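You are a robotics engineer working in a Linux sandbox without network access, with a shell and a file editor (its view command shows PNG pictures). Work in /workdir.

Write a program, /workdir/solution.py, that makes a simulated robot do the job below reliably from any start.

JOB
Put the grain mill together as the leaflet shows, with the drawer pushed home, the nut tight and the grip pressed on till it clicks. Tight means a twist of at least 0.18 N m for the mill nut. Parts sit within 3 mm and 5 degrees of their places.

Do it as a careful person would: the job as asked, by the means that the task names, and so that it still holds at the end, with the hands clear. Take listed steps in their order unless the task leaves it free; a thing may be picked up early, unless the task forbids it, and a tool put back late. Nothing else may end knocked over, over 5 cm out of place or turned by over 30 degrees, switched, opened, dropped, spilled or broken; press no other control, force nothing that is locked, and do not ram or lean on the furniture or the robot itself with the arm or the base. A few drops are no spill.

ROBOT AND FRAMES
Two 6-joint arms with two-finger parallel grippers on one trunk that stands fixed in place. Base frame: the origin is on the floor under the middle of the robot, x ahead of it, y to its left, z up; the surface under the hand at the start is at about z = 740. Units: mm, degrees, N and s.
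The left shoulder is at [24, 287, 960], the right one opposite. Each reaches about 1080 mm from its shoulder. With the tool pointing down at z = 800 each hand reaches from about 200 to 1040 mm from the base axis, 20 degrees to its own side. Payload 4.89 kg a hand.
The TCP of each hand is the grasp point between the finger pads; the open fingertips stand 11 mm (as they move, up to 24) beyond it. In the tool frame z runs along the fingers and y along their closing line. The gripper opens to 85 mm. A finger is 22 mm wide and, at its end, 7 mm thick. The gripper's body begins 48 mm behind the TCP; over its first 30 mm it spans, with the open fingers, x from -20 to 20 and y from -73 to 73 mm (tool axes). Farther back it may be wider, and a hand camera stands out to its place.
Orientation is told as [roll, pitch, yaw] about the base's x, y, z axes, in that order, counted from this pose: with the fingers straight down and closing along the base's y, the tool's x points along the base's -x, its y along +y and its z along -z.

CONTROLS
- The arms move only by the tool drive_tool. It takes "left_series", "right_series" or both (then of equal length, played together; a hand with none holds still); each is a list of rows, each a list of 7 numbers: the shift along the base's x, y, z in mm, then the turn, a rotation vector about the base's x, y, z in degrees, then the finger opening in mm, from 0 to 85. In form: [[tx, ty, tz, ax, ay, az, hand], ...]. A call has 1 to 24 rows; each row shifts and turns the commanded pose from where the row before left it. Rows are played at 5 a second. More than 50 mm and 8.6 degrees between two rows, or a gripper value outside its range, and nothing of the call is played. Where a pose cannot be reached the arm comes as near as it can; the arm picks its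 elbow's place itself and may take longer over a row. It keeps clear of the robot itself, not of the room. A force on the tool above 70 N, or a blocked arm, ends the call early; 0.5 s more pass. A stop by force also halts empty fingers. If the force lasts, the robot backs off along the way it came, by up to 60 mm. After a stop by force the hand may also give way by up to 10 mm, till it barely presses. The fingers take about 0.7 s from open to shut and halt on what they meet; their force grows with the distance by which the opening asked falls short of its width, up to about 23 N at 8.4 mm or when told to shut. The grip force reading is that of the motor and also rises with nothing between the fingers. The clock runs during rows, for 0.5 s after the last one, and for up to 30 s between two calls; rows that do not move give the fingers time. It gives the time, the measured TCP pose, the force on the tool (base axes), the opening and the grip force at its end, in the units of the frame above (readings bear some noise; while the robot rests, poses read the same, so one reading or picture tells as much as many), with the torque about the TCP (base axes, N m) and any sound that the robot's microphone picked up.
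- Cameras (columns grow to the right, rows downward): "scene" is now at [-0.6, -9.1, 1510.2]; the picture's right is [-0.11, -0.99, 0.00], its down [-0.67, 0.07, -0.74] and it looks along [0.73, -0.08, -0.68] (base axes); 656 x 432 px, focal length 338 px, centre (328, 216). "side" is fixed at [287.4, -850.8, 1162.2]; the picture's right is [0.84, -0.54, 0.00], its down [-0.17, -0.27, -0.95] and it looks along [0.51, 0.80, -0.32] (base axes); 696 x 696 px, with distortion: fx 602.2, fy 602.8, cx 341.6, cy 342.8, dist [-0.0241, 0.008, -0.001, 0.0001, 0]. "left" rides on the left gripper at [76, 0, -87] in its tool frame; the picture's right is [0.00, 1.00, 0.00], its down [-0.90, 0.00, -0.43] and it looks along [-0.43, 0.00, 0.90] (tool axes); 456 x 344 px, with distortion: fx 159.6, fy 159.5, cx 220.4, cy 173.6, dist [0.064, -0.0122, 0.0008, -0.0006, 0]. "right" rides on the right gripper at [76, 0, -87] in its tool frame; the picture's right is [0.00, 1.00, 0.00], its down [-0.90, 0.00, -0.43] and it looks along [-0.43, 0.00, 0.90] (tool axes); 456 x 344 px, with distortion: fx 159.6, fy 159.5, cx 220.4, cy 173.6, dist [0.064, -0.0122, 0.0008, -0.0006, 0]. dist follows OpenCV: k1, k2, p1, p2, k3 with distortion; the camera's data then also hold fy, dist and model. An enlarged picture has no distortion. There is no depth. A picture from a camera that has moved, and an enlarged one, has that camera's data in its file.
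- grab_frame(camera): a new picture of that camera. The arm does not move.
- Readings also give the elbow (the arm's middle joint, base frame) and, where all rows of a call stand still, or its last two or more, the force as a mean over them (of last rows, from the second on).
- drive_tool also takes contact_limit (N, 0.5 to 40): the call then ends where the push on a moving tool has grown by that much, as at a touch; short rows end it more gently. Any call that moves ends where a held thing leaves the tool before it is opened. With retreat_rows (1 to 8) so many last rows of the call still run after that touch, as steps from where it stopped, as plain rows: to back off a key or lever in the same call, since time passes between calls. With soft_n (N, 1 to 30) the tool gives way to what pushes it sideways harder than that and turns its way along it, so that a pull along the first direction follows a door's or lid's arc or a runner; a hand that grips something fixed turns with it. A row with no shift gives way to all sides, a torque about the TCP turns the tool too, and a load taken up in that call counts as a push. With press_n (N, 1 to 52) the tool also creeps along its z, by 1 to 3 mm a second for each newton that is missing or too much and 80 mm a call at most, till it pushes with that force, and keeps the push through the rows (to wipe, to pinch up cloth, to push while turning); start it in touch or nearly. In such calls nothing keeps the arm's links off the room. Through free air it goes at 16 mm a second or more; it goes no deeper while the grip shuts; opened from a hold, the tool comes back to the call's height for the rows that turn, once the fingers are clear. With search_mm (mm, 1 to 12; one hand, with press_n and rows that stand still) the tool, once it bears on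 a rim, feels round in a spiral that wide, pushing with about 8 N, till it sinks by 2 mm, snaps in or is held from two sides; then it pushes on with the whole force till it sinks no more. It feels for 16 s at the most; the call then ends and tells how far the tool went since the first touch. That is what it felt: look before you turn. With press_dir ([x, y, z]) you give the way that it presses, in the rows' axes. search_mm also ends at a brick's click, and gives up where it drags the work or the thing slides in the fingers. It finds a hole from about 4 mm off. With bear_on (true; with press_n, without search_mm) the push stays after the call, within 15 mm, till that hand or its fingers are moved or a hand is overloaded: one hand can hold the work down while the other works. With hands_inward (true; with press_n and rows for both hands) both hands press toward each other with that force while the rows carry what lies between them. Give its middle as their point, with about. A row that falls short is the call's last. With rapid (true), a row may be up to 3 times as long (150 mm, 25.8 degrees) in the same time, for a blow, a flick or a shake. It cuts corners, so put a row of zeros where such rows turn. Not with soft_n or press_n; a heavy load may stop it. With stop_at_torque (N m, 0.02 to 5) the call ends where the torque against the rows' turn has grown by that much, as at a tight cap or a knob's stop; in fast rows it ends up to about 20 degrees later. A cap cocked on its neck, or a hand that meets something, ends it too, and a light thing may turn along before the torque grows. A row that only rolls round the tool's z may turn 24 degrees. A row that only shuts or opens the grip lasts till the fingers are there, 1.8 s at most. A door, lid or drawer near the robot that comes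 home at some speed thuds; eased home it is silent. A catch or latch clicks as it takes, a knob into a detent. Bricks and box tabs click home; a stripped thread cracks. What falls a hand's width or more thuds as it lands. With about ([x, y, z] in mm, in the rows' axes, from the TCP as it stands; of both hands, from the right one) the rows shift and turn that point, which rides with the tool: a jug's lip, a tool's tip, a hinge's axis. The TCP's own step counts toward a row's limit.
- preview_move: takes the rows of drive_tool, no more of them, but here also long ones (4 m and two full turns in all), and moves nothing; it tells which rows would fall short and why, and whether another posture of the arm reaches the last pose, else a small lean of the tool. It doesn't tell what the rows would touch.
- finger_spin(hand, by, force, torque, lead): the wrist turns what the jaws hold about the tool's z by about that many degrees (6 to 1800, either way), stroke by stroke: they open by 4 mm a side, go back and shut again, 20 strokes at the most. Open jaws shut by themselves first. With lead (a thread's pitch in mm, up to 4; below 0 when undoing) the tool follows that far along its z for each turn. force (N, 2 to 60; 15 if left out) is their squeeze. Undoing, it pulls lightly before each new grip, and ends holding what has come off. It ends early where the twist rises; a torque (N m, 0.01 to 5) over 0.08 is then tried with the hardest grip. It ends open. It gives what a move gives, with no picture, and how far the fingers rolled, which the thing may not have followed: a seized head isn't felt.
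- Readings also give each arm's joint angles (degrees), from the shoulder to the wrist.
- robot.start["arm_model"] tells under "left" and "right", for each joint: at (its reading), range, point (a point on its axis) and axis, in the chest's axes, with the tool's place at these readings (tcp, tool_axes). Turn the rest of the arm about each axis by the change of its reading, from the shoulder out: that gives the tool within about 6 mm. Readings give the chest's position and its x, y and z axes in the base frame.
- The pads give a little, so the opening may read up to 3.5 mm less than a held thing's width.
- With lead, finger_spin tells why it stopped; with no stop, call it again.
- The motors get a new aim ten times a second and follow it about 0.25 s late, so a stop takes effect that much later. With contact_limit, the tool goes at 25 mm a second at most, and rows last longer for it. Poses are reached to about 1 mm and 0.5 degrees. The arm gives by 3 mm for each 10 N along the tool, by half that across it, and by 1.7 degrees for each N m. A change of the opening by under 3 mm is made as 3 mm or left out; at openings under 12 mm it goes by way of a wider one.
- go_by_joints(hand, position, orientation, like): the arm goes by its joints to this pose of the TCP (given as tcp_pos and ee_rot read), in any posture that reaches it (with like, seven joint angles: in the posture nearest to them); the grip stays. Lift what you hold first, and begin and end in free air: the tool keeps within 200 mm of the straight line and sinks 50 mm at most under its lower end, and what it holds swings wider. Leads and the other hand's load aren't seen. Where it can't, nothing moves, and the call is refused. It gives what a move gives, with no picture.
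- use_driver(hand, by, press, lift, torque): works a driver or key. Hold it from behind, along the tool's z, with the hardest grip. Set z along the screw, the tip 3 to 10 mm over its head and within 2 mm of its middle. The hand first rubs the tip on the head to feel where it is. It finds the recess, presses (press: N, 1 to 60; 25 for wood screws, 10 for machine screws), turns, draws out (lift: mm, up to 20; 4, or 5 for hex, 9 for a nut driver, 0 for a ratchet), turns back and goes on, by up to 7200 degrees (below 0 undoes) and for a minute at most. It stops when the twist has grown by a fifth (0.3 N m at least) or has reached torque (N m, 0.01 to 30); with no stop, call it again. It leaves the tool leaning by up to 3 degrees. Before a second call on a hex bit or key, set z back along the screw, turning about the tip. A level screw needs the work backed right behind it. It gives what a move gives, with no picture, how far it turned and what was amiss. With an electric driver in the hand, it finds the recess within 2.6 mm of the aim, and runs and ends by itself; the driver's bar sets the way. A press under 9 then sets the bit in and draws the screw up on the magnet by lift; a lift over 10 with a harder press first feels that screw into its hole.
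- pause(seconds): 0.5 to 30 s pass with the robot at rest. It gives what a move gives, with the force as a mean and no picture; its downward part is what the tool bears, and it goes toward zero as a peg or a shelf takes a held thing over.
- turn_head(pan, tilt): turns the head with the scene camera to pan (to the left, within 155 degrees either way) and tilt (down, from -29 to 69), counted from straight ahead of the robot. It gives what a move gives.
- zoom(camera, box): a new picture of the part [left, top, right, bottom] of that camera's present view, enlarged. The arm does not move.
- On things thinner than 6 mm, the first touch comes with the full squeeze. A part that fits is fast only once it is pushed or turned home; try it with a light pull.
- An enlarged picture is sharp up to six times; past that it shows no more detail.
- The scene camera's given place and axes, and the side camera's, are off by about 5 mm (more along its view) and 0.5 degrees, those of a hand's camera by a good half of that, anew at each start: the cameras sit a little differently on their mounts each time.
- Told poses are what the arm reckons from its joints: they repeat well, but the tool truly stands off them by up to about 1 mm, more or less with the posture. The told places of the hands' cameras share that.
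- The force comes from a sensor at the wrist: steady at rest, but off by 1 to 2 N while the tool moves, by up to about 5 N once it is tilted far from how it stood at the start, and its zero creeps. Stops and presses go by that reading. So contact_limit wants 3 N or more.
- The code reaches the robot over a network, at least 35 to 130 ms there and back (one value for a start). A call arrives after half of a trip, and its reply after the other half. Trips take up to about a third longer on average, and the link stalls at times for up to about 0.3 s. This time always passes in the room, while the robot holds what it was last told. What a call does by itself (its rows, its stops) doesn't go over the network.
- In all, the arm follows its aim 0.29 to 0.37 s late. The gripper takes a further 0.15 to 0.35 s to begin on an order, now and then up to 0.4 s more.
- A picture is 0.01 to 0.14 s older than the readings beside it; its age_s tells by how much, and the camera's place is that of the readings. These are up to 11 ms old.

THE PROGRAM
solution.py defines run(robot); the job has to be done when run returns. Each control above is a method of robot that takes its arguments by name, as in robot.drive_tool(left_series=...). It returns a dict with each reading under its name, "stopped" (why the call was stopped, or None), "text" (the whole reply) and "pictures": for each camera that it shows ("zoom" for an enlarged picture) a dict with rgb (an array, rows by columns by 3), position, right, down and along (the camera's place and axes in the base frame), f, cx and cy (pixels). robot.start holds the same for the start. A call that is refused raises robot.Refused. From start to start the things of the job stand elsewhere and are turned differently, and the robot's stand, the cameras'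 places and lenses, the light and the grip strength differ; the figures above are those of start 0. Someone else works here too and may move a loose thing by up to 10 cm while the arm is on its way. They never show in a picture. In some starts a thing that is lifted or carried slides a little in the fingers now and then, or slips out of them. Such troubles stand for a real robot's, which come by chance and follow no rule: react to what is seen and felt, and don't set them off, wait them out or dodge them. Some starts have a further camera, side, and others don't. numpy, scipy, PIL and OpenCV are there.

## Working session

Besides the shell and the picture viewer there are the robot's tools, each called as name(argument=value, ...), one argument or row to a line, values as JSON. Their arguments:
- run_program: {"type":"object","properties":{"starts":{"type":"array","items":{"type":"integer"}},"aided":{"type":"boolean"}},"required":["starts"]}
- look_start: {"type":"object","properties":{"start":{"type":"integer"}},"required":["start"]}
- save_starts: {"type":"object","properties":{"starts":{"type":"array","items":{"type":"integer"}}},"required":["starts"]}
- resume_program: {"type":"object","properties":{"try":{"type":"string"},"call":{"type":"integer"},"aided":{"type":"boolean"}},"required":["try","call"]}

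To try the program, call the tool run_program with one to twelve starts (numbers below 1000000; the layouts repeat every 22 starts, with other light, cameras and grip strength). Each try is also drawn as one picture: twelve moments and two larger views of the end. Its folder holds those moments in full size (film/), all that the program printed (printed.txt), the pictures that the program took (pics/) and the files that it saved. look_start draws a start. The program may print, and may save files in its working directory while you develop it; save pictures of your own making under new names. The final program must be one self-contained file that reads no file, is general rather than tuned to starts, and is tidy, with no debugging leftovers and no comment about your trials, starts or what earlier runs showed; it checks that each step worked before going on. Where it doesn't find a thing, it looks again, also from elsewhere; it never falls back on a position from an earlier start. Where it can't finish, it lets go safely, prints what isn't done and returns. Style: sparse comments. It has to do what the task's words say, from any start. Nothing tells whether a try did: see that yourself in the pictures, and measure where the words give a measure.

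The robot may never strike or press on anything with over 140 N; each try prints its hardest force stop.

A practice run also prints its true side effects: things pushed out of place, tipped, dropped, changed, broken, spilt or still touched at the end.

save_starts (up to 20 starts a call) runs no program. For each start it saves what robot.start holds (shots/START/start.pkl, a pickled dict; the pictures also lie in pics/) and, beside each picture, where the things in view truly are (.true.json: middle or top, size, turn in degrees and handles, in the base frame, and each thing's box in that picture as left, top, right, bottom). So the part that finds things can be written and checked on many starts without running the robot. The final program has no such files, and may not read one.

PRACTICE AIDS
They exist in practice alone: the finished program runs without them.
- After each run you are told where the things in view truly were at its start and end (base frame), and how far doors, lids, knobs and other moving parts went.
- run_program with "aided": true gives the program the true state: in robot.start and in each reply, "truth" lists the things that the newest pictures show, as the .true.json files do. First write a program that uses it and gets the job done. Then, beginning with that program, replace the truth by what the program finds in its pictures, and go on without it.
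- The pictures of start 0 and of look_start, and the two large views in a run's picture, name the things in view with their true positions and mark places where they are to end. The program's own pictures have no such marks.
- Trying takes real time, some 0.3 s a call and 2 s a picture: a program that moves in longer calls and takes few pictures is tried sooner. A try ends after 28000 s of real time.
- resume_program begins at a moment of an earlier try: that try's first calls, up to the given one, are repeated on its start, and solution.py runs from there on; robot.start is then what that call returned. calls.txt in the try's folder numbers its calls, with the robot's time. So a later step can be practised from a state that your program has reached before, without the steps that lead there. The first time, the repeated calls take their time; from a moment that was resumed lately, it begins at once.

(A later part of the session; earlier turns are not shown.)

```bash
cd /workdir; cat src/cc_find.py src/d_arm.py
```

```text
# Warmth, greenness, lightness and grain of each paint against the table top: usual values, and how far they stray.
PAINTS = {'board': ((-0.21, 0.01, -0.65, 0.02), (0.09, 0.025, 0.35, 0.15)),
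          'brass': ((1.05, 0.33, -0.6, 0.2), (0.4, 0.14, 0.8, 0.4)),
          'cream': ((0.15, 0.045, -0.3, 0.04), (0.07, 0.025, 0.5, 0.2)),
          'granite': ((0.04, -0.012, -0.45, 0.18), (0.1, 0.03, 0.45, 0.07)),
          'iron': ((-0.09, 0.05, -1.0, 0.08), (0.1, 0.03, 0.45, 0.3)),
          'paper': ((0.0, -0.01, 0.0, 0.05), (0.1, 0.04, 0.4, 0.3)),
          'steel': ((-0.06, -0.01, -0.2, 0.2), (0.1, 0.03, 0.7, 0.25)),
          'wood': ((0.48, 0.04, -0.4, 0.08), (0.16, 0.06, 0.7, 0.3)),
          'dark': ((0.0, 0.0, -2.0, 0.2), (1.0, 1.0, 1.0, 1.0))}
EDGE_BINS = 12


def blurred(image, sigma):
    return cv2.GaussianBlur(image.astype(np.float32), (0, 0), sigma)


def as_bytes(shares):
    return (shares * 255).astype(np.uint8)


class Overview(View):
    """Pictures from one place, joined as if taken straight down, with maps of edges and of each paint."""

    def __init__(self, views, extent=480.0):
        eye = views[0].pose[:3, 3]
        frame, f = shift(*eye) @ turn('x', 180), eye[2] - TABLE
        maps, corners = [], []
        for v in views:
            lens = np.array([[v.f, 0, v.centre[0]], [0, v.f, v.centre[1]], [0, 0, 1]])
            maps.append(lens @ v.pose[:3, :3].T @ frame[:3, :3])
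            rays = np.array([(x, y, 1) for x in (0, v.width) for y in (0, v.height)]) @ np.linalg.inv(maps[-1]).T
            corners.append(np.clip(f * rays[:, :2] / np.maximum(rays[:, 2:], 0.05), -extent, extent))
        low, size = np.vstack(corners).min(0), np.ceil(np.ptp(np.vstack(corners), axis=0)).astype(int) + 1
        to_ray = np.array([[1 / f, 0, low[0] / f], [0, 1 / f, low[1] / f], [0, 0, 1]])
        total, weight = np.zeros((size[1], size[0], 3), np.float32), np.full((size[1], size[0]), 1e-6, np.float32)
        for v, M in zip(views, maps):
            share = np.minimum(cv2.distanceTransform(v.clear_pixels(), cv2.DIST_L2, 3), 30)
            share, rgb = (cv2.warpPerspective(im, M @ to_ray, tuple(size), flags=cv2.INTER_LINEAR | cv2.WARP_INVERSE_MAP)
                          for im in (share, blurred(v.rgb, max(0.3, 0.35 * v.f / f))))
            total, weight = total + rgb * share[..., None], weight + share
        self.valid = cv2.erode((weight > 0.5).astype(np.uint8), np.ones((7, 7), np.uint8), borderValue=0) > 0
        picture = dict(rgb=(total / weight[..., None]).astype(np.uint8), f=f, cx=-low[0] - PIXEL_SHIFT,
                       cy=-low[1] - PIXEL_SHIFT, position=eye, right=frame[:3, 0], down=frame[:3, 1], along=frame[:3, 2])
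        super().__init__(picture, 'down', {'down': np.eye(4)})
        self.paints, self.edges, self.free = self.paint_maps(), self.edge_maps(), self.valid.copy()
        self.blank = cv2.distanceTransform((~self.valid | (self.edges.max(0) < 50)).astype(np.uint8), cv2.DIST_L2, 3)

    def within(self, uv, margin=3):
        return super().within(uv, margin) & self.valid[self.index(uv)]

    def paint_maps(self):
        logs = np.log(blurred(self.rgb, 1.0) + 4)
        light = logs.mean(2)
        table = np.median(logs[self.valid & (light > np.percentile(light[self.valid], 45))], 0)
        r, g, b = np.moveaxis(logs - table, 2, 0)
        grain = np.sqrt(np.maximum(blurred(light ** 2, 3) - blurred(light, 3) ** 2, 0))
        traits = r - b, g - (r + b) / 2, (r + g + b) / 3, grain
        return np.stack([as_bytes((1 + sum(((t - m) / s) ** 2 for t, m, s in zip(traits, *paint)) / 6) ** -3)
                         for paint in PAINTS.values()])

    def edge_maps(self):
        xx = yy = xy = 0
        grey = self.tone.mean(2)
        for layer in [grey] + [self.tone[..., k] - grey for k in range(3)]:
            gx, gy = (cv2.Sobel(layer, cv2.CV_32F, *d, scale=1 / 8) for d in ((1, 0), (0, 1)))
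            xx, yy, xy = xx + blurred(gx * gx, 1), yy + blurred(gy * gy, 1), xy + blurred(gx * gy, 1)
        maps = []
        for a in np.arange(EDGE_BINS, dtype=np.float32) * 2 * np.pi / EDGE_BINS:
            along = np.maximum((xx - yy) * np.cos(a) + 2 * xy * np.sin(a), 0) / (xx + yy + FAINT_EDGE ** 2)
            maps.append(as_bytes(blurred(cv2.dilate(along ** 2, np.ones((3, 3), np.uint8)), 1.3)))
        return np.stack(maps)

    def spots(self, paint, height, step, radius):
        """Grid cells over the table where the paint shows at that height, with edges nearby."""
        shows = (self.paints[list(PAINTS).index(paint)] > 115) & self.free & (self.blank < radius)
        rows, columns = np.nonzero(shows[::2, ::2])
        rays = (2 * np.c_[columns, rows] - self.centre) / self.f * [1, -1]
        return np.round((self.pose[:2, 3] + rays * (self.pose[2, 3] - height)) / step).astype(int)

    def tally(self, shape, rest, places):
        """Paint found, paint in sight, edges found and edges in sight, with the shape at each of the places."""
        R, eye = rest[:3, :3], (self.pose[:3, 3] - places).astype(np.float32)

        def look(points):
            rays = points.astype(np.float32) - eye[:, None]
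            at = self.index(self.centre.astype(np.float32) + rays[..., :2] / rays[..., 2:] * np.float32([-self.f, self.f]))
            return at, rays, self.free[at]

        def facing(points, normals):
            return np.maximum(unit(eye) @ normals.T, 0) * (eye @ normals.T > (points * normals).sum(1))

        skin, dots = shape.exposed(rest)
        points, normals = apply(rest, shape.skin[skin]), shape.normals[shape.skin_face[skin]] @ R.T
        at, _, free = look(points)
        weight = free * facing(points, normals) / len(skin)
        paints = np.array([list(PAINTS).index(p) for p in shape.paint[shape.skin_face[skin]]])
        result = [(self.paints[(paints, *at)] * weight).sum(1) / 255, weight.sum(1)]

        points, t = apply(rest, shape.dots[dots]), (shape.tangents[dots] @ R.T).astype(np.float32)
        at, rays, free = look(points)
        sides = shape.sides[dots] @ R.T
        grazing = np.abs(unit(eye) @ sides.mean(1).T) < 0.3
        weight = free * np.where(shape.sharp[dots], facing(points, sides[:, 0]) + facing(points, sides[:, 1]) > 0, grazing) / len(dots)
        run = t[:, :2] - rays[..., :2] * t[:, 2:] / rays[..., 2:]
        bins = np.round(np.arctan2(run[..., 0], run[..., 1]) * EDGE_BINS / np.pi).astype(int) % EDGE_BINS
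        return np.array(result + [(self.edges[(bins, *at)] * weight).sum(1) / 255, weight.sum(1)])

    def paint_shown(self, shape, pose, others):
        """How much of the shape's surface is in sight, and how much of that has the right paint."""
        q, normals = self.local(apply(pose, shape.skin[:500])), shape.normals[shape.skin_face[:500]] @ pose[:3, :3].T
        area = -np.einsum('ij,ij->i', unit(q), normals @ self.pose[:3, :3])
        index = np.flatnonzero((area > 0.1) & self.within(self.pixels(q)))
        index = index[~hidden(self.pose, q[index], [(shape, pose), *others])]
        paints = np.array([list(PAINTS).index(p) for p in shape.paint[shape.skin_face[index]]], int)
        right = self.paints[(paints, *self.index(self.pixels(q[index])))] / 255
        return np.array([right @ area[index], area[index].sum()]) / len(q)


def resting(shape, attitude):
    return shift(z=-apply(attitude, shape.tris.reshape(-1, 3))[:, 2].min()) @ attitude


# How each thing is sought: the paint that gives it away, that paint's height and its distance from the thing's
# anchor, the turns to try, and the anchor.
Look = namedtuple('Look', 'paint height reach turns anchor')
ON_FLOOR = (4, 4, 0.05, 0.02, 0.02, 4)
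LOOKS = {'board': Look('board', 8, 40, range(0, 180, 4), (0, 0, 0)),
         'housing': Look('wood', 80, 40, range(0, 360, 6), (0, 0, 0)),
         'leaflet': Look('iron', 45, 20, range(-120, -59, 2), (121, -76, 0)),
         'hopper': Look('cream', 70, 20, [0], (0, 0, 47)),
         'drawer': Look('wood', 30, 15, range(0, 360, 6), (0, 45, 26)),
         'runner': Look('granite', 24, 12, [0, 20, 40], (0, 0, 10)),
         'bed stone': Look('granite', 24, 6, [0], (0, 0, 10)),
         'crank': Look('iron', 20, 6, range(0, 360, 5), (-48, 0, 5)),
         'nut': Look('brass', 20, 6, [0], (0, 0, 8)),
         'grip': Look('wood', 24, 6, range(0, 360, 20), (0, 0, 25)),
         'washer': Look('steel', 16, 6, [0], (0, 0, 2))}


def turns_for(name, attitude, step):
    return [0] if name in ROUND and abs(attitude[2, 2]) > 0.99 else range(0, 360, step)


def judge(shape, pose, overviews, others, spread):
    """Fits a guess to the overviews; returns how well paint and edges agree, and the pose."""
    pose, share = fit(shape, pose, overviews, spread, (3.5, 2.2, 1.4), others)
    right, seen = sum(o.paint_shown(shape, pose, others) for o in overviews)
    return np.sqrt(right / (seen + 0.02)) * share, pose


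def search(name, overviews, others, allowed, lie=0, keep=6):
    """The pose of a thing that agrees best with the overviews, and how well. `others` bear it or hide it; `lie`
    picks one of its attitudes."""
    shape, look, attitude = SHAPES[name], LOOKS[name], ATTITUDES.get(name, [np.eye(4)])[lie]
    if lie:
        look = look._replace(reach=look.reach + 10, turns=turns_for(name, attitude, 8))
    step = 3.0 if shape.radius < 40 else 6.0 if name == 'board' else 4.0
    for o in overviews:
        o.free = o.valid & ~o.silhouette([(s, T) for s, T in others if s.high[2] > 2 * BOARD], 1)
    cells = np.vstack([o.spots(look.paint, TABLE + look.height, step, shape.radius) for o in overviews])
    if not len(cells):
        return 0.0, None
    pad = int(look.reach / step)
    grid = np.zeros(np.ptp(cells, axis=0) + 2 * pad + 1, np.uint8)
    grid[tuple((cells - cells.min(0) + pad).T)] = 1
    cells = np.argwhere(Relief.widened(grid, pad)) + cells.min(0) - pad
    floor = Relief(others)
    places = np.c_[cells * step, floor.under(cells * step)]
    if shape.radius < 110:
        places = np.unique(np.vstack([places, np.c_[cells * step, floor.wide[-1][floor.cells(places)]]]).round(1), axis=0)
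    places = places[(places[:, 2] < TABLE + 3 * BOARD) & allowed(places)]
    if not len(places):
        return 0.0, None

    def scores(rest, where):
        chunks = np.array_split(where, len(where) // 1500 + 1)
        right, seen, found, edges = np.hstack([sum(o.tally(shape, rest, c) for o in overviews) for c in chunks])
        return np.sqrt(right / (seen + 0.1)), found / (edges + 0.1)

    rests = [turn('z', a) @ resting(shape, attitude @ inverse(shift(*look.anchor))) for a in look.turns]
    if len(places) * len(rests) > 30000 and np.ptp(look.turns) > 90:
        rough = np.max([scores(rest, places)[0] for rest in rests[::len(rests) // 8]], 0)
        places = places[np.argsort(-rough)[:900]]
    table = np.array([np.prod(scores(rest, places), 0) for rest in rests])
    guesses = []
    for k in np.argsort(-table, axis=None)[:3000]:
        guess = shift(*places[k % len(places)]) @ rests[k // len(places)]
        if all(distance(guess, T) > 7 or np.linalg.norm(twist_between(guess, T)) > 45 for T in guesses):
            guesses.append(guess)
            if len(guesses) == keep:
                break
    score, pose = max((judge(shape, T, overviews, others, ON_FLOOR) for T in guesses), key=lambda r: r[0])
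    if shape.radius < 110:
        for start in (pose, shift(z=5) @ pose):
            askew, other = judge(shape, start, overviews, others, (4, 4, 2, 3, 3, 4))
            if askew > 1.12 * score:
                score, pose = askew / 1.12, other
    return score, pose


def shade(view, points):
    uv = view.pixels(view.local(points)).astype(np.float32)
    return np.log(cv2.remap(view.tone.mean(2), uv.reshape(len(uv), -1, 2), None, cv2.INTER_LINEAR,
                            borderMode=cv2.BORDER_REPLICATE)).reshape(uv.shape[:-1])


def furrows_aligned(pose, views):
    """The bed stone's pose, turned so that its furrows match (they repeat every 30 degrees), and their contrast."""
    def lines(*offsets):
        line = [(x, y, 20) for x in np.linspace(9, 24, 12) for y in offsets]
        return np.concatenate([apply(turn('z', a), line) for a in range(0, 360, 30)])

    poses = np.array([pose @ turn('z', a) for a in np.arange(-15, 15, 0.5)])
    contrast = sum(shade(v, placed(poses, lines(3.6, 6.1))).mean(1) - shade(v, placed(poses, lines(4.5, 5.2))).mean(1) for v in views)
    return poses[np.argmax(contrast)], contrast.max() / len(views)


def notch_evidence(pose, view, others):
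    """For each of the six ways the slot may run: how much darker its mouth is than the stone, and how well it shows."""
    def wall(places):
        return np.array([(np.sqrt(29.1 ** 2 - y ** 2), y, z) for y, z in places])

    inside = wall(itertools.product(np.linspace(-2.7, 2.7, 7), (1.6, 2.3, 3, 3.7)))
    around_it = wall([*itertools.product((-5, -4.4, 4.4, 5), (1.5, 2.5, 3.5, 4.5)), *itertools.product(np.linspace(-4, 4, 9), (5.6, 6.2))])
    dark, shown = np.zeros(6), np.zeros(6)
    for k in range(12):
        T = pose @ turn('z', 30 * k)
        q = view.local(apply(T, around_it))
        facing = unit(view.pose[:3, 3] - apply(T, (29, 0, 2))) @ T[:3, 0]
        if facing > 0.3 and view.within(view.pixels(q)).all() and not hidden(view.pose, q, others + view.blockers).any():
            tries = np.array([T @ turn('z', a) @ shift(z=z) for a in (-1.2, 0, 1.2) for z in (-0.6, 0, 0.6)])
            step = np.percentile(shade(view, placed(tries, around_it)), 25, 1) - np.percentile(shade(view, placed(tries, inside)), 75, 1)
            dark[k % 6], shown[k % 6] = step.max(), facing
    return dark, shown
# ---------------------------------------------------------------- the robot's body

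DOWN = turn('y', 180)
CAMERA = shift(76, 0, -87) @ turn('y', -25.5) @ turn('z', 90)
JOINT_LOW = np.array([-100, -60, 14, -50, 14, -173.0])
JOINT_HIGH = np.array([100, 100, 155, 260, 166, 173.0])


def fingertip(opening):
    return 11 + 0.93 * (np.sqrt(57 ** 2 - (opening / 2 - 5) ** 2) - 42.9)


def gripper_shape(opening):
    tip, gap = fingertip(opening), opening / 2
    knuckle = np.array([np.interp(opening, [0, 40, 85], v) for v in ([53, 59, 64], [-60, -73, -84])])
    s = Shape()

    def link(a, b, half, width):
        across = half * unit([a[1] - b[1], b[0] - a[0]])
        reach = half * unit(np.subtract(b, a))
        s.prism([a - reach - across, b + reach - across, b + reach + across, a - reach + across], -width, width, 'dark')

    side_on = np.array([[0, 0, 1, 0], [1, 0, 0, 0], [0, 1, 0, 0], [0, 0, 0, 1.0]])
    for half_turn in (0, 180):
        s.at(turn('z', half_turn))
        s.prism([(-11, gap), (11, gap), (11, gap + 7), (-11, gap + 7)], tip - 38, tip - 2, 'dark')
        s.box(-9, 9, gap, gap + 7, tip - 2, tip, 'dark').box(-7.5, 7.5, gap + 7, gap + 13, tip - 38, tip - 6, 'dark')
        s.at(turn('z', half_turn) @ side_on)
        link((gap + 8, tip - 41), (gap + 24, tip - 46), 7, 14)
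        link((gap + 24, tip - 46), knuckle, 7, 14)
        link((gap + 8, tip - 41), (13, -75), 6, 19.5)
    s.at(side_on).prism([(-41, -100), (41, -100), (41, -78), (15, -47), (-15, -47), (-41, -78)], -18, 18, 'dark')
    s.at(np.eye(4)).lathe([(0, -200), (39, -200), (39, -97), (0, -97)], 'dark', 16)
    s.box(-55, -32, -20, 20, -119, -80, 'dark')
    return s.at(CAMERA).box(-14, 14, -14, 14, -26, -0.5, 'dark').box(-6, 6, 14, 60, -26, -10, 'dark').done(6)


class Gripper:
    """The hand's outline at an opening, as a shape and as points on it."""
    made = {}

    def __init__(self, opening):
        self.shape = gripper_shape(opening)
        points = np.vstack([self.shape.dots, self.shape.skin])
        cell = np.where(points[:, 2:] > -25, 5.0, 11.0)
        keys = np.c_[np.floor(points / cell), cell]
        self.points = points[np.unique(keys, axis=0, return_index=True)[1]]
        self.is_finger = self.points[:, 2] > fingertip(opening) - 34

    @classmethod
    def at(cls, opening):
        opening = int(np.clip(round(opening), 0, 85))
        if opening not in cls.made:
            cls.made[opening] = cls(opening)
        return cls.made[opening]


class Arm:
    """Kinematics of one arm, elbow up. Poses and joint sets may come in stacks."""

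    def __init__(self, start, side):
        model = start['arm_model'][side]
        points, across = np.array(model['point']), np.array(model['axis'][1])
        flat = points - np.outer(points @ across, across)
        self.sign = -1.0 if side == 'left' else 1.0
        self.shoulder = points[0] + start['chest position']
        self.upper, self.fore = np.linalg.norm(flat[3] - flat[1]), np.linalg.norm(flat[4] - flat[3])
        self.wrist = abs((points[6] - points[4]) @ np.array(model['axis'][5]))
        self.offset = (points[6] - points[0]) @ across
        self.tool = abs((np.array(model['tcp']) - points[5]) @ np.array(model['axis'][6]))

    @staticmethod
    def plane(bearing):
        c, s, zero = np.cos(bearing), np.sin(bearing), np.zeros_like(bearing)
        return np.stack([c, s, zero], -1), np.stack([-s, c, zero], -1)

    def joints(self, T):
        """Joint angles for the poses; NaN where out of reach."""
        x, z = T[..., :3, 0], T[..., :3, 2]
        w = T[..., :3, 3] - self.tool * z - self.shoulder
        with np.errstate(invalid='ignore'):
            bearing = np.arctan2(w[..., 1], w[..., 0]) - np.arcsin(self.offset / np.hypot(w[..., 0], w[..., 1]))
            u, v = self.plane(bearing)
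            a = unit(np.cross(z, v))
            r, h = ((w - self.wrist * a) * u).sum(-1), (w - self.wrist * a)[..., 2]
            elbow = np.arccos((r ** 2 + h ** 2 - self.upper ** 2 - self.fore ** 2) / (2 * self.upper * self.fore))
        lift = np.arctan2(r, h) - np.arctan2(self.fore * np.sin(elbow), self.upper + self.fore * np.cos(elbow))
        pitch = lift + elbow + np.arctan2(a[..., 2], (a * u).sum(-1))
        swing = np.arccos(np.clip(self.sign * (z * v).sum(-1), -1, 1))
        roll = np.arctan2(-(np.cross(a, x) * z).sum(-1), -(a * x).sum(-1))
        return np.degrees(np.stack([self.sign * bearing, lift, elbow, pitch, swing, self.sign * roll], -1))

    def links(self, q):
        bearing, lift, elbow, pitch, swing, roll = np.moveaxis(np.radians(q), -1, 0)[..., None]
        u, v = self.plane(self.sign * bearing[..., 0])
        knee = self.shoulder + self.upper * (np.sin(lift) * u + np.cos(lift) * UP)
        end = knee + self.fore * (np.sin(lift + elbow) * u + np.cos(lift + elbow) * UP)
        a = np.cos(pitch - lift - elbow) * u + np.sin(pitch - lift - elbow) * UP
        z = np.sin(swing) * np.cross(v, a) + self.sign * np.cos(swing) * v
        x = -np.cos(roll) * a - np.sin(self.sign * roll) * np.cross(z, a)
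        return knee, end, v, a, x, z

    def pose(self, q):
        _, end, v, a, x, z = self.links(q)
        T = np.zeros(np.shape(q)[:-1] + (4, 4))
        T[..., :3, :] = np.stack([x, np.cross(z, x), z, end + self.offset * v + self.wrist * a + self.tool * z], -1)
        T[..., 3, 3] = 1
        return T

    def balls(self, q):
        """Centres of balls of radius BALL that cover the forearm and the wrist."""
        knee, end, v, a, _, z = self.links(q)
        first = end + self.offset * v
        second = first + self.wrist * a
        rods = ((knee, end, 8), (end - 25 * self.sign * v, first, 5), (first - 25 * a, second, 4),
                (second - 25 * z, second + 40 * z, 3))
        return np.stack([p + (e - p) * t for p, e, n in rods for t in np.linspace(0, 1, n)], -2)

    @staticmethod
    def slack(q):
        return np.nan_to_num(np.minimum(q - JOINT_LOW, JOINT_HIGH - q).min(-1), nan=-1.0)


BALL = 52.0


class Relief:
    """Height map of the table's things, widened by a few margins, for clearance tests."""
    CELL, ORIGIN, SIZE = 1.5, np.array([150.0, -900.0]), (800, 1200)
    MARGINS = (2.0, 5.0, 10.0, 20.0)

    def __init__(self, things):
        height = np.full(self.SIZE, TABLE, np.float32)
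        tris = np.vstack([np.empty((0, 3, 3))] + [apply(T, s.tris[s.normals @ T[2, :3] > 1e-3]) for s, T in things])
        cells = np.round((tris[..., 1::-1] - self.ORIGIN[::-1]) / self.CELL * 16).astype(np.int32)
        tops = tris[..., 2].max(1)
        for i in np.argsort(tops):
            cv2.fillConvexPoly(height, cells[i], float(tops[i]), cv2.LINE_8, 4)
        self.height = height

    @cached_property
    def wide(self):
        return [self.widened(self.height, m / self.CELL) for m in self.MARGINS]

    @cached_property
    def domes(self):
        coarse = cv2.dilate(self.height, np.ones((5, 5), np.uint8))[::4, ::4]
        return np.max([self.widened(coarse, r / (4 * self.CELL)) + np.sqrt(BALL ** 2 - max(r - 12, 0) ** 2)
                       for r in (24, 36, 48, 60)], 0)

    @staticmethod
    def widened(height, cells):
        size = 2 * max(1, round(cells)) + 1
        return cv2.dilate(height, cv2.getStructuringElement(cv2.MORPH_ELLIPSE, (size, size)))

    def cells(self, points, step=1):
        ij = np.nan_to_num((points[..., :2] - self.ORIGIN) / (self.CELL * step) + 0.5).astype(int)
        return np.clip(ij[..., 0], 0, self.SIZE[0] // step - 1), np.clip(ij[..., 1], 0, self.SIZE[1] // step - 1)

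    def under(self, points):
        return self.height[self.cells(points)]

    def room(self, points, lift=1.0):
        """The widest margin that each stack of points keeps; `lift` scales the margin asked for below them."""
        ij, room = self.cells(points), np.zeros(points.shape[:-2])
        if not points.shape[-2]:
            return room + self.MARGINS[-1]
        for margin, height in zip(self.MARGINS, self.wide):
            room = np.where((points[..., 2] - height[ij]).min(-1) >= max(lift * margin, 0.7), margin, room)
        return room

    def ball_room(self, centres):
        return (centres[..., 2] - self.domes[self.cells(centres, 4)]).min(-1)


def placed(T, points):
    return points @ np.swapaxes(T[..., :3, :3], -1, -2) + T[..., None, :3, 3]
```

```bash
cd /workdir; cat src/e_hand.py src/ee_grasp.py src/f_cell.py
```

```text
# ---------------------------------------------------------------- moving and looking

class Setback(Exception):
    """A step did not go as meant; it may be tried again."""


class Hand:
    def __init__(self, cell, side):
        self.cell, self.side = cell, side
        self.arm = Arm(cell.robot.start, side)
        self.opening = min(85.0, float(self.read('grip_width')))
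        self.outward = -self.arm.sign
        self.home = shift(420, 540 * self.outward, 1090) @ DOWN
        self.perch = shift(620, 300 * self.outward, 1090) @ DOWN
        self.holds, self.hold, self.held_width = None, None, 0.0

    def read(self, name):
        return np.array(self.cell.reading[f'{self.side}_{name}'], float)

    @property
    def pose(self):
        T = shift(*self.read('tcp_pos'))
        T[:3, :3] = Rotation.from_euler('xyz', self.read('ee_rot'), degrees=True).as_matrix()
        return T @ DOWN

    @property
    def width(self):
        return float(self.read('grip_width'))

    @property
    def parked(self):
        return distance(self.pose, self.home) < 20

    @property
    def other(self):
        return next(hand for hand in self.cell.hands if hand is not self)

    def rows(self, steps, **options):
        """Plays steps of six numbers; returns why they were cut short, or None."""
        series = [[*map(float, step), float(self.opening)] for step in steps]
        for i in range(0, len(series), 24):
            stopped = self.cell.call('drive_tool', **{f'{self.side}_series': series[i:i + 24]}, **options)['stopped']
            if self.holds and self.width < (0.5 * self.held_width if 'left the tool' in str(stopped) else 0.5):
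                name, self.holds = self.holds, None
                log('LOST', name, (self.pose @ self.hold)[:3, 3].round(0))  # DEV
                self.cell.lose(name, 'slipped out of the fingers', self.pose @ self.hold)
            if stopped:
                return stopped
        return None

    def follow(self, poses, pace=45.0, **options):
        """Goes through the poses in straight pieces of at most `pace` mm a row."""
        steps, here = [], self.pose
        for T in poses:
            step = np.r_[T[:3, 3] - here[:3, 3], twist_between(here, T)]
            count = int(max(np.linalg.norm(step[:3]) / pace, np.linalg.norm(step[3:]) / min(8.3, pace / 3.5))) + 1
            steps, here = steps + [step / count] * count, T
        return self.rows(steps, **options)

    def slide(self, offset, pace=10.0, **options):
        count = int(np.linalg.norm(offset) / pace) + 1
        return self.rows([np.r_[offset, 0, 0, 0] / count] * count, **options)

    def settle(self, goal):
        """Reaches a nearby pose closely; the joints ignore very small steps, so it comes in by a larger one."""
        aside = self.arm.pose(self.arm.joints(goal) + [0.25, -0.35, -0.2, 0.25, 0.25, 0.25])
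        for _ in range(3):
            stopped = self.follow([aside, aside, goal], 25)
            if stopped:
                raise Setback(stopped)
            if distance(self.pose, goal) < 0.3:
                return

    def feel(self, offset, limit, pace=1.0):
        """Slides until something resists; returns whether it did."""
        stopped = self.slide(offset, pace, contact_limit=limit)
        log('feel', np.round(offset, 1), stopped and stopped[:17], self.pose[:3, 3].round(1), self.read('force'), self.width)  # DEV
        return bool(stopped)

    def sink(self, level, limit=4.0):
        """Goes down to a level, or until it bears twice at one height; returns how far above the level it is."""
        caught = np.inf
        for _ in range(25):
            left = self.pose[2, 3] - level
            quick = left > 16 and caught > left + 4
            if not self.feel(UP * -(left - 10 if quick else min(left, 16)), 8 if quick else limit, 4 if quick else 1):
                if not quick and left <= 16:
                    break
                continue
            left = self.pose[2, 3] - level
            if caught - left < 1:
                break
            caught = left
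            self.slide(UP * 2.5)
        return self.pose[2, 3] - level

    def set_fingers(self, opening):
        self.opening = float(np.clip(opening, 0, 85))
        self.rows([np.zeros(6)])

    def withdraw(self, opening, back=45.0):
        self.set_fingers(opening)
        self.slide(self.pose[:3, 2] * -back, 15)

    def reaches(self, poses, relief, slack=0.0):
        """Which poses the arm can take with its links clear of the table's things, the trunk and the other arm."""
        q = self.arm.joints(poses)
        balls = np.nan_to_num(self.arm.balls(q))
        parked = self.other.arm.balls(self.other.arm.joints(self.other.home))
        apart = np.linalg.norm(balls[..., 7::2, None, :] - parked[7::2], axis=-1).min((-1, -2)) > 2 * BALL + 40
        trunk = (np.hypot(balls[..., 7:, 0], balls[..., 7:, 1]) > 300).all(-1)
        return (self.arm.slack(q) > slack) & (relief.ball_room(balls) > 8) & apart & trunk

    def strain(self, poses, relief, openings):
        """How awkward each pose is, with the fingers at these openings; infinite where it can't be taken."""
        cost = np.where(self.reaches(poses, relief, 1), np.maximum(14 - self.arm.slack(self.arm.joints(poses)), 0) / 7, np.inf)
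        able = np.flatnonzero(np.isfinite(cost))
        room = np.full(len(able), 20.0)
        for gripper in map(Gripper.at, openings):
            room = np.minimum(room, relief.room(placed(poses[able], gripper.points[gripper.is_finger]), 0))
            room = np.minimum(room, relief.room(placed(poses[able], gripper.points[~gripper.is_finger]), 0.5))
        cost[able] += np.interp(room, [0, 2, 5, 10, 20], [1e9, 3, 1.2, 0.4, 0])
        return np.where(cost < 1e8, cost, np.inf)

    def sweep(self, start, end, pace):
        """Poses along the straight way in joint space, one row apart."""
        start, end = self.arm.joints(start), self.arm.joints(end)
        T = self.arm.pose(np.linspace(start, end, 25))
        moved = np.linalg.norm(np.diff(T[:, :3, 3], axis=0), axis=1)
        turned = np.array([np.linalg.norm(twist_between(a, b)) for a, b in zip(T, T[1:])])
        effort = np.r_[0, np.cumsum(np.maximum(moved / pace, turned / min(8.3, pace / 3.5)) + 1e-6)] * 1.04
        share = np.interp(np.linspace(0, effort[-1], int(effort[-1]) + 2), effort, np.linspace(0, 1, 25))
        return self.arm.pose(start + share[1:, None] * (end - start))

    def body(self):
        """Points on the hand and on what it holds, in the tool's frame."""
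        points = Gripper.at(self.width).points
        return np.vstack([points, apply(self.hold, SHAPES[self.holds].cloud)]) if self.holds else points

    def route(self, goal, relief, pace):
        """A clear way to the goal: out of the clutter, across, and in again."""
        points = self.body()

        def clear(poses, margin):
            return self.reaches(poses, relief, -3).all() and relief.room(placed(poses, points)).min() >= margin

        def exits(T):
            inward = unit((self.arm.shoulder - T[:3, 3]) * [1, 1, 0])
            least = min(relief.room(apply(T, points)), 5)
            for rise, slant in [(0, 0), *itertools.product((25, 50, 90, 140, 200, 270), (0, 0.4, 1.0))]:
                way = np.array([shift(*(UP + slant * inward) * h) @ T for h in np.linspace(0, rise, rise // 20 + 1)])
                if clear(way[-1:], 10) and (rise == 0 or clear(way[1:], least)):
                    yield rise * (1 + slant), way[-1]

        pairs = sorted(itertools.product(exits(self.pose), exits(goal)), key=lambda pair: pair[0][0] + pair[1][0])
        for margin, via in itertools.product((20, 10), ([], [self.perch])):
            for (_, first), (_, last) in pairs[:60]:
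                stops = [first, *via, last]
                way = np.concatenate([self.sweep(a, b, pace) for a, b in zip(stops, stops[1:])])
                if clear(way, 10) and (len(way) < 4 or clear(way[1:-2], margin)):
                    return [first, first, *way, last, goal]
        raise Setback('no clear way for the arm')

    def travel(self, goal):
        if not self.other.parked and goal is not self.home:
            self.other.travel(self.other.home)
        pace = 30.0 if self.holds else 45.0
        stopped = self.follow(self.route(goal, self.cell.relief(), pace), pace)
        if stopped or distance(self.pose, goal) > 8:
            raise Setback(f'the arm did not get through: {stopped}')

    def park(self):
        """Frees the fingers, rises out of the clutter and goes home."""
        if self.opening < 3:
            self.withdraw(self.width + 14)
        if not self.parked:
            self.slide(UP * max(960 - self.pose[2, 3], 0), 20)
            self.travel(self.home)

    def view(self, box):
        reply = self.cell.robot.zoom(camera=self.side, box=[float(b) for b in box])
        return View(reply['pictures']['zoom'], self.side, self.cell.mounts, self.blockers(self.pose))

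    def blockers(self, pose):
        load = [(SHAPES[self.holds], pose @ self.hold)] if self.holds else []
        return [(Gripper.at(self.width).shape, pose)] + load

    def sees(self, pose, points, things, slack=8.0):
        """Which of the points the camera would see from a pose."""
        eye = pose @ CAMERA
        q = apply(inverse(eye), points)
        return (np.abs(q[:, :2]) < q[:, 2:] * [1.1, 0.85]).all(1) & ~hidden(eye, q, things + self.blockers(pose), slack)

    def view_of(self, points, border=12.0):
        """A list with an enlarged picture of the points; empty if they are out of sight."""
        lens = self.cell.robot.start['pictures'][self.side]
        size = np.array(lens['rgb'].shape[1::-1], float)
        q = apply(inverse(self.pose @ CAMERA @ self.cell.mounts[self.side]), points)
        q = q[q[:, 2] > 15]
        if not len(q):
            return []
        xy = q[:, :2] / q[:, 2:]
        r2 = np.minimum((xy ** 2).sum(1, keepdims=True), 3.0)
        k1, k2 = lens.get('dist', (0, 0))[:2]
        uv = [lens['cx'], lens['cy']] + lens['f'] * xy * (1 + k1 * r2 + k2 * r2 ** 2)
        low, high = np.clip(uv.min(0), 0, size), np.clip(uv.max(0), 0, size)
        if (high - low).min() <= 0:
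            return []
        half = size * np.clip((((high - low) / 2 + border * lens['f'] / np.median(q[:, 2])) / size).max(), 1 / 12, 0.5)
        middle = np.clip((low + high) / 2, half, size - half)
        return [self.view([*np.maximum(middle - half, 0), *np.minimum(middle + half, size)])]

    def tiles(self):
        height, width = self.cell.robot.start['pictures'][self.side]['rgb'].shape[:2]
        return [self.view([x * width, y * height, (x + 0.35) * width, (y + 0.35) * height])
                for y in (0.02, 0.32) for x in (0.16, 0.46)]
# ---------------------------------------------------------------- grasps

Grasp = namedtuple('Grasp', 'frame settled width opening cost')


def pinches(sites, width, gap, leans, depths, sides=(0,), cost=0.0, best_lean=0, per_lean=1 / 15):
    """Grasps that close along each site's y: leaning about that line, tipped across it, and with the fingertips
    some depth beyond the site. A tipped grasp settles into the square one when the fingers close."""
    for site, lean, side, depth in itertools.product(sites, leans, sides, depths):
        tool = turn('y', lean) @ DOWN @ shift(z=depth - fingertip(width))
        yield Grasp(site @ turn('x', side) @ tool, site @ tool, width, min(85, width + gap),
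                    cost + abs(abs(lean) - best_lean) * per_lean + abs(side) / 3 + (max(depths) - depth) / 6)


def around(site, step=20):
    return [turn('z', a) @ site for a in range(0, 360, step)]


def both_ways(site):
    return [site, site @ turn('z', 180)]


GRASPS = {
    'drawer': [*pinches([T for x in (-23, 23) for T in both_ways(shift(x, -3.8, 33))], 7.6, 18, (0,), (9,), (0, -6, 6, -12, 12)),
               *pinches(both_ways(shift(0, -3.8, 46)), 7.6, 18, (0, -12, 12, -24, 24, -36, 36), (7.3,), (0, -6, 6, -12, 12), cost=4)],
    'bed stone': [grasp for spin, cost in ((15, 0), (0, 1.5))
                  for grasp in pinches(around(turn('z', spin) @ shift(z=16), 30), 58, 20, (-40, 43), (8,), cost=cost, best_lean=43)],
    'runner': [*pinches(around(shift(z=58)), 23.6, 24, (0, -12, 12, -24, 24, -36, 36), (18,))],
    'hopper': [*pinches([T for site in both_ways(shift(0, 51, 87)) for T in around(site)], 4.5, 20, (0, -10, 10, -20, 20), (7, 10))],
    'crank': [grasp for spin, width, cost in ((26, 31, 0), (-26, 31, 0), (0, 33.5, 2))
              for grasp in pinches(both_ways(shift(z=4) @ turn('z', spin)), width, 18, range(-30, 31, 10), (1, 3, 6, 9, 11),
                                   range(-15, 16, 5), cost)],
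    'washer': [*pinches(around(shift(z=1.9), 15), 25.6, 16, (0, -10, 10), (5.5, 8.5)),
               *pinches(around(shift(z=1.9), 15), 25.6, 12, (0, -10, 10), (-1.5, 0.5), (0, -8, 8, -16, 16), cost=3)],
    'nut': [*pinches(around(shift(z=10.6)), 30, 18, (0,), (3, 5, 7, 9))],
    'grip': [*pinches(both_ways(shift(z=29)), 30, 18, [a for b in range(30, 100, 8) for a in (b, -b)], (6, 9, 12), best_lean=50)]}
PIN_GRASPS = [*pinches(both_ways(shift(CRANK_THROW, 0, 22)), 7.2, 24, (0, -15, 15, -30, 30), (6,))]
SHAFT_GRASPS = [*pinches(around(shift(z=112), 10), 7.8, 34, (-42, 42), (12,), best_lean=42)]


def spare(sites, width, gap, least, most, depths):
    leans = [sign * lean for lean in range(least, most + 1, 10) for sign in (1, -1)]
    return [*pinches(sites, width, gap, leans, depths, cost=1, per_lean=0)]


# Grasps that only serve to set a part aside or to turn it over.
SPARE_GRASPS = {
    'drawer': spare([T for x in (-55, 55) for T in both_ways(shift(x, -3.8, 22))], 7.6, 18, 180, 180, (12,))
    + spare([T for x in (-39.7, 39.7) for T in both_ways(shift(x, 45, 36) @ turn('z', 90))], 4.8, 20, 0, 50, (9,)),
    'bed stone': spare(around(shift(z=6)) + around(shift(z=14)), 58, 16, 0, 180, (7,)),
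    'runner': spare(around(shift(z=50)), 23.6, 20, 40, 100, (10,)),
    'hopper': spare(around(shift(z=24)), 76.2, 9, 70, 180, (9,)),
    'crank': spare(both_ways(shift(z=4)), 33.2, 14, 120, 180, (4, 8)),
    'washer': spare(around(shift(z=1.9)), 25.6, 14, 40, 140, (6,)),
    'nut': spare(around(shift(z=7)) + around(shift(z=11)), 30, 14, 10, 180, (3, 7)),
    'grip': spare(around(shift(z=29)), 30, 18, 20, 60, (8,))}
# ---------------------------------------------------------------- what stands where

PARTS = ('drawer', 'bed stone', 'runner', 'hopper', 'crank', 'washer', 'nut', 'grip')
SOUGHT = ('board:1', 'board:2', 'leaflet', 'hopper', 'drawer', 'runner', 'bed stone', 'rests', 'crank', 'nut', 'grip', 'washer')
UNKNOWN = Shape().box(0, 900, -800, 800, 0, SHAFT_TOP + 5, 'dark').box(180, 900, -800, 800, 0, 270, 'dark').done(200)
SURE = 0.3
MOUNT_SPREAD = (3, 3, 4, 0.3, 0.3, 0.3)


def shape_of(name):
    return SHAPES[name.split(':')[0]]


class Cell:
    """The robot, and where each thing is believed to be."""

    def __init__(self, robot):
        self.robot, self.reading = robot, robot.start
        self.mounts = {'left': np.eye(4), 'right': np.eye(4)}
        self.hands = [Hand(self, side) for side in self.mounts]
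        self.poses, self.fitted, self.unexplored, self.sounds = {}, [], shift(500, 0, TABLE), ''
        self.unsure = set()
        self.rounds = itertools.cycle([(0, 250, 0), (50, 120, -20), (-60, 400, 20)])

    def call(self, name, **arguments):
        try:
            self.reading = getattr(self.robot, name)(**arguments)
        except self.robot.Refused as refusal:
            raise Setback(str(refusal))
        self.sounds += str(self.reading.get('heard', ''))
        if self.reading.get('heard'): log('HEARD', self.reading['heard'])  # DEV
        return self.reading

    def note(self, name, pose):
        """Notes a thing's new pose; the housing takes the fitted parts along."""
        for part in self.fitted * (name == 'housing'):
            self.poses[part] = pose @ inverse(self.poses[name]) @ self.poses[part]
        self.poses[name] = pose

    def lose(self, name, how, seen_last=None):
        self.poses.pop(name, None)
        self.unsure.add(name)
        raise Setback(f'the {name} {how}')

    def on_mill(self, name):
        return name in self.poses and self.poses[name][2, 3] > TABLE + 60

    def things(self, *but):
        return [(shape_of(name), T) for name, T in self.poses.items() if name not in but]

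    def relief(self, *but):
        return Relief(self.things(*but) + ([] if self.unexplored is None else [(UNKNOWN, self.unexplored)]))

    def supported(self, name, pose, sight=-UP):
        """A part's pose, moved along a line of sight until the part just rests on what is under it."""
        points, relief = apply(pose, SHAPES[name].cloud), Relief(self.things(name))
        floors = np.array([relief.under(points + offset) for offset in ring(3, 6)])
        floors[floors > points[:, 2].min() + 12] = TABLE
        rise = np.clip(0, (floors.min(0) - points[:, 2]).max(), (floors.max(0) - points[:, 2]).max())
        return shift(*sight * rise / sight[2]) @ pose if abs(rise) < 10 else pose

    def scan(self):
        """Pictures of the table from two places for each hand; each scan has other places."""
        x, y, spin = next(self.rounds)
        shots = []
        for hand in self.hands:
            for ahead, lean in ((590 + x, 0), (830 + min(x, 0), -12)):
                hand.travel(shift(ahead, y * hand.outward, 1075) @ turn('z', spin * hand.outward) @ turn('y', lean) @ DOWN)
                shots.append(hand.tiles())
        return shots

    def calibrate(self, hand):
        """Corrects the hand camera's mount from looks at the housing with the wrist turned many ways."""
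        shape, relief = SHAPES['housing'], self.relief()
        target, sight = apply(self.poses['housing'], (0, 0, 70)), turn('y', -18)[:3, 2]
        stances = []
        for spin, lean, side in itertools.product(range(0, 360, 20), range(-40, 41, 20), (-25, 0, 25)):
            T = turn('z', spin) @ turn('x', side) @ turn('y', lean) @ DOWN
            ray, eye = T[:3, :3] @ sight, apply(T, CAMERA[:3, 3])
            if ray[2] < -0.68:
                stances.append(shift(*target + ray * (1015 + eye[2] - target[2]) / ray[2] - eye) @ T)
        stances = np.array(stances)
        stances = stances[hand.reaches(stances, relief, 8) & (relief.room(placed(stances, Gripper.at(85).points)) >= 20)]
        turns = np.einsum('aij,bij->ab', stances[:, :3, :3], stances[:, :3, :3])
        chosen = [int(turns.sum(1).argmin())]
        while len(chosen) < 5:
            chosen.append(int(turns[:, chosen].max(1).argmin()))
        views = []
        for T in sorted(stances[chosen], key=lambda T: hand.arm.joints(T)[5]):
            hand.travel(T)
            views += hand.view_of(apply(self.poses['housing'], shape.cloud))
        results = []
        for half_turn in (0, 180):
            self.mounts[hand.side] = np.eye(4)
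            pose, share = fit(shape, self.poses['housing'] @ turn('z', half_turn), views, (5, 5, 0.1, 0.02, 0.02, 2),
                              (5, 4, 3, 2, 1.2, 0.8, 0.5, 0.5), mount_spread=MOUNT_SPREAD)
            results.append((share, pose, self.mounts[hand.side]))
        share, self.poses['housing'], self.mounts[hand.side] = max(results, key=lambda r: r[0])
        snap('calibrate', views, [(shape, self.poses['housing'])])  # DEV
        log('calibrate', hand.side, round(share, 2), self.mounts[hand.side][:3, 3].round(1), err('housing', self.poses['housing']))  # DEV

        if share < 0.6:
            self.mounts[hand.side] = np.eye(4)
            raise Setback('the housing is not where it was')

    def seek(self, name, overviews):
        """The pose of a thing that agrees best with the overviews, and how well."""
        boards = [T for key, T in self.poses.items() if key.startswith('board') and key != name]

        def allowed(places):
            if name.startswith('board'):
                return np.all([np.linalg.norm(places - T[:3, 3], axis=1) > 200 for T in boards]
                              + [places[:, 2] < TABLE + 1], 0)
            if name == 'leaflet':
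                return (places[:, 2] < TABLE + 1) & (places[:, 0] > self.poses['housing'][0, 3])
            return True

        if name == 'rests':
            return max((fit(SHAPES[name], T @ turn('z', a), overviews, [0.01] * 6, (1.5,), self.things(name))[::-1]
                        for T in boards for a in (0, 180)), key=lambda r: r[0], default=(0.0, None))
        carried = self.fitted * (name == 'housing')
        arguments = name.split(':')[0], overviews, self.things(name, *carried), allowed
        score, pose = search(*arguments)
        if name in self.unsure or (name in PARTS and score < SURE):
            self.unsure.add(name)
            for lie in range(1, len(ATTITUDES[name])):
                score, pose = max((score, pose), search(*arguments, lie), key=lambda r: r[0])
        if carried and score:
            # Under its parts the housing looks alike from all four sides.
            pose = pose @ turn('z', 90 * round(twist_between(pose, self.poses[name])[2] / 90))
        return score, pose

    def find(self, name, overviews):
        """Notes where a thing shows in the overviews: where it was, or else wherever it agrees best."""
        score, pose = 0.0, None
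        if name in self.poses:
            score, pose = judge(shape_of(name), self.poses[name], overviews, self.things(name), ON_FLOOR)
            log('still', name, round(score, 2), err(name, pose))  # DEV
        if score < 1.4 * SURE or name in self.unsure:
            score, pose = max((score, pose), self.seek(name, overviews), key=lambda r: r[0])
            log('find', name, round(score, 2), err(name, pose))  # DEV
        if score > SURE:
            self.note(name, self.supported(name, pose) if name in PARTS else pose)

    def survey(self):
        """Looks over the table for everything that is not yet part of the mill."""
        shots = self.scan()
        snap('scan', [view for views in shots for view in views], [])  # DEV
        self.find('housing', [Overview(views) for views in shots])
        if 'housing' not in self.poses:
            raise Setback('the housing is not to be seen')
        if self.unexplored is not None:
            self.unexplored = shift(self.poses['housing'][0, 3] - 120, 0, TABLE)
            for hand in self.hands[::-1]:
                self.calibrate(hand)
        overviews = [Overview(views) for views in shots]
        for name in SOUGHT:
            if name not in self.fitted and not self.on_mill(name):
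                self.find(name, overviews)
        self.unexplored = None
```

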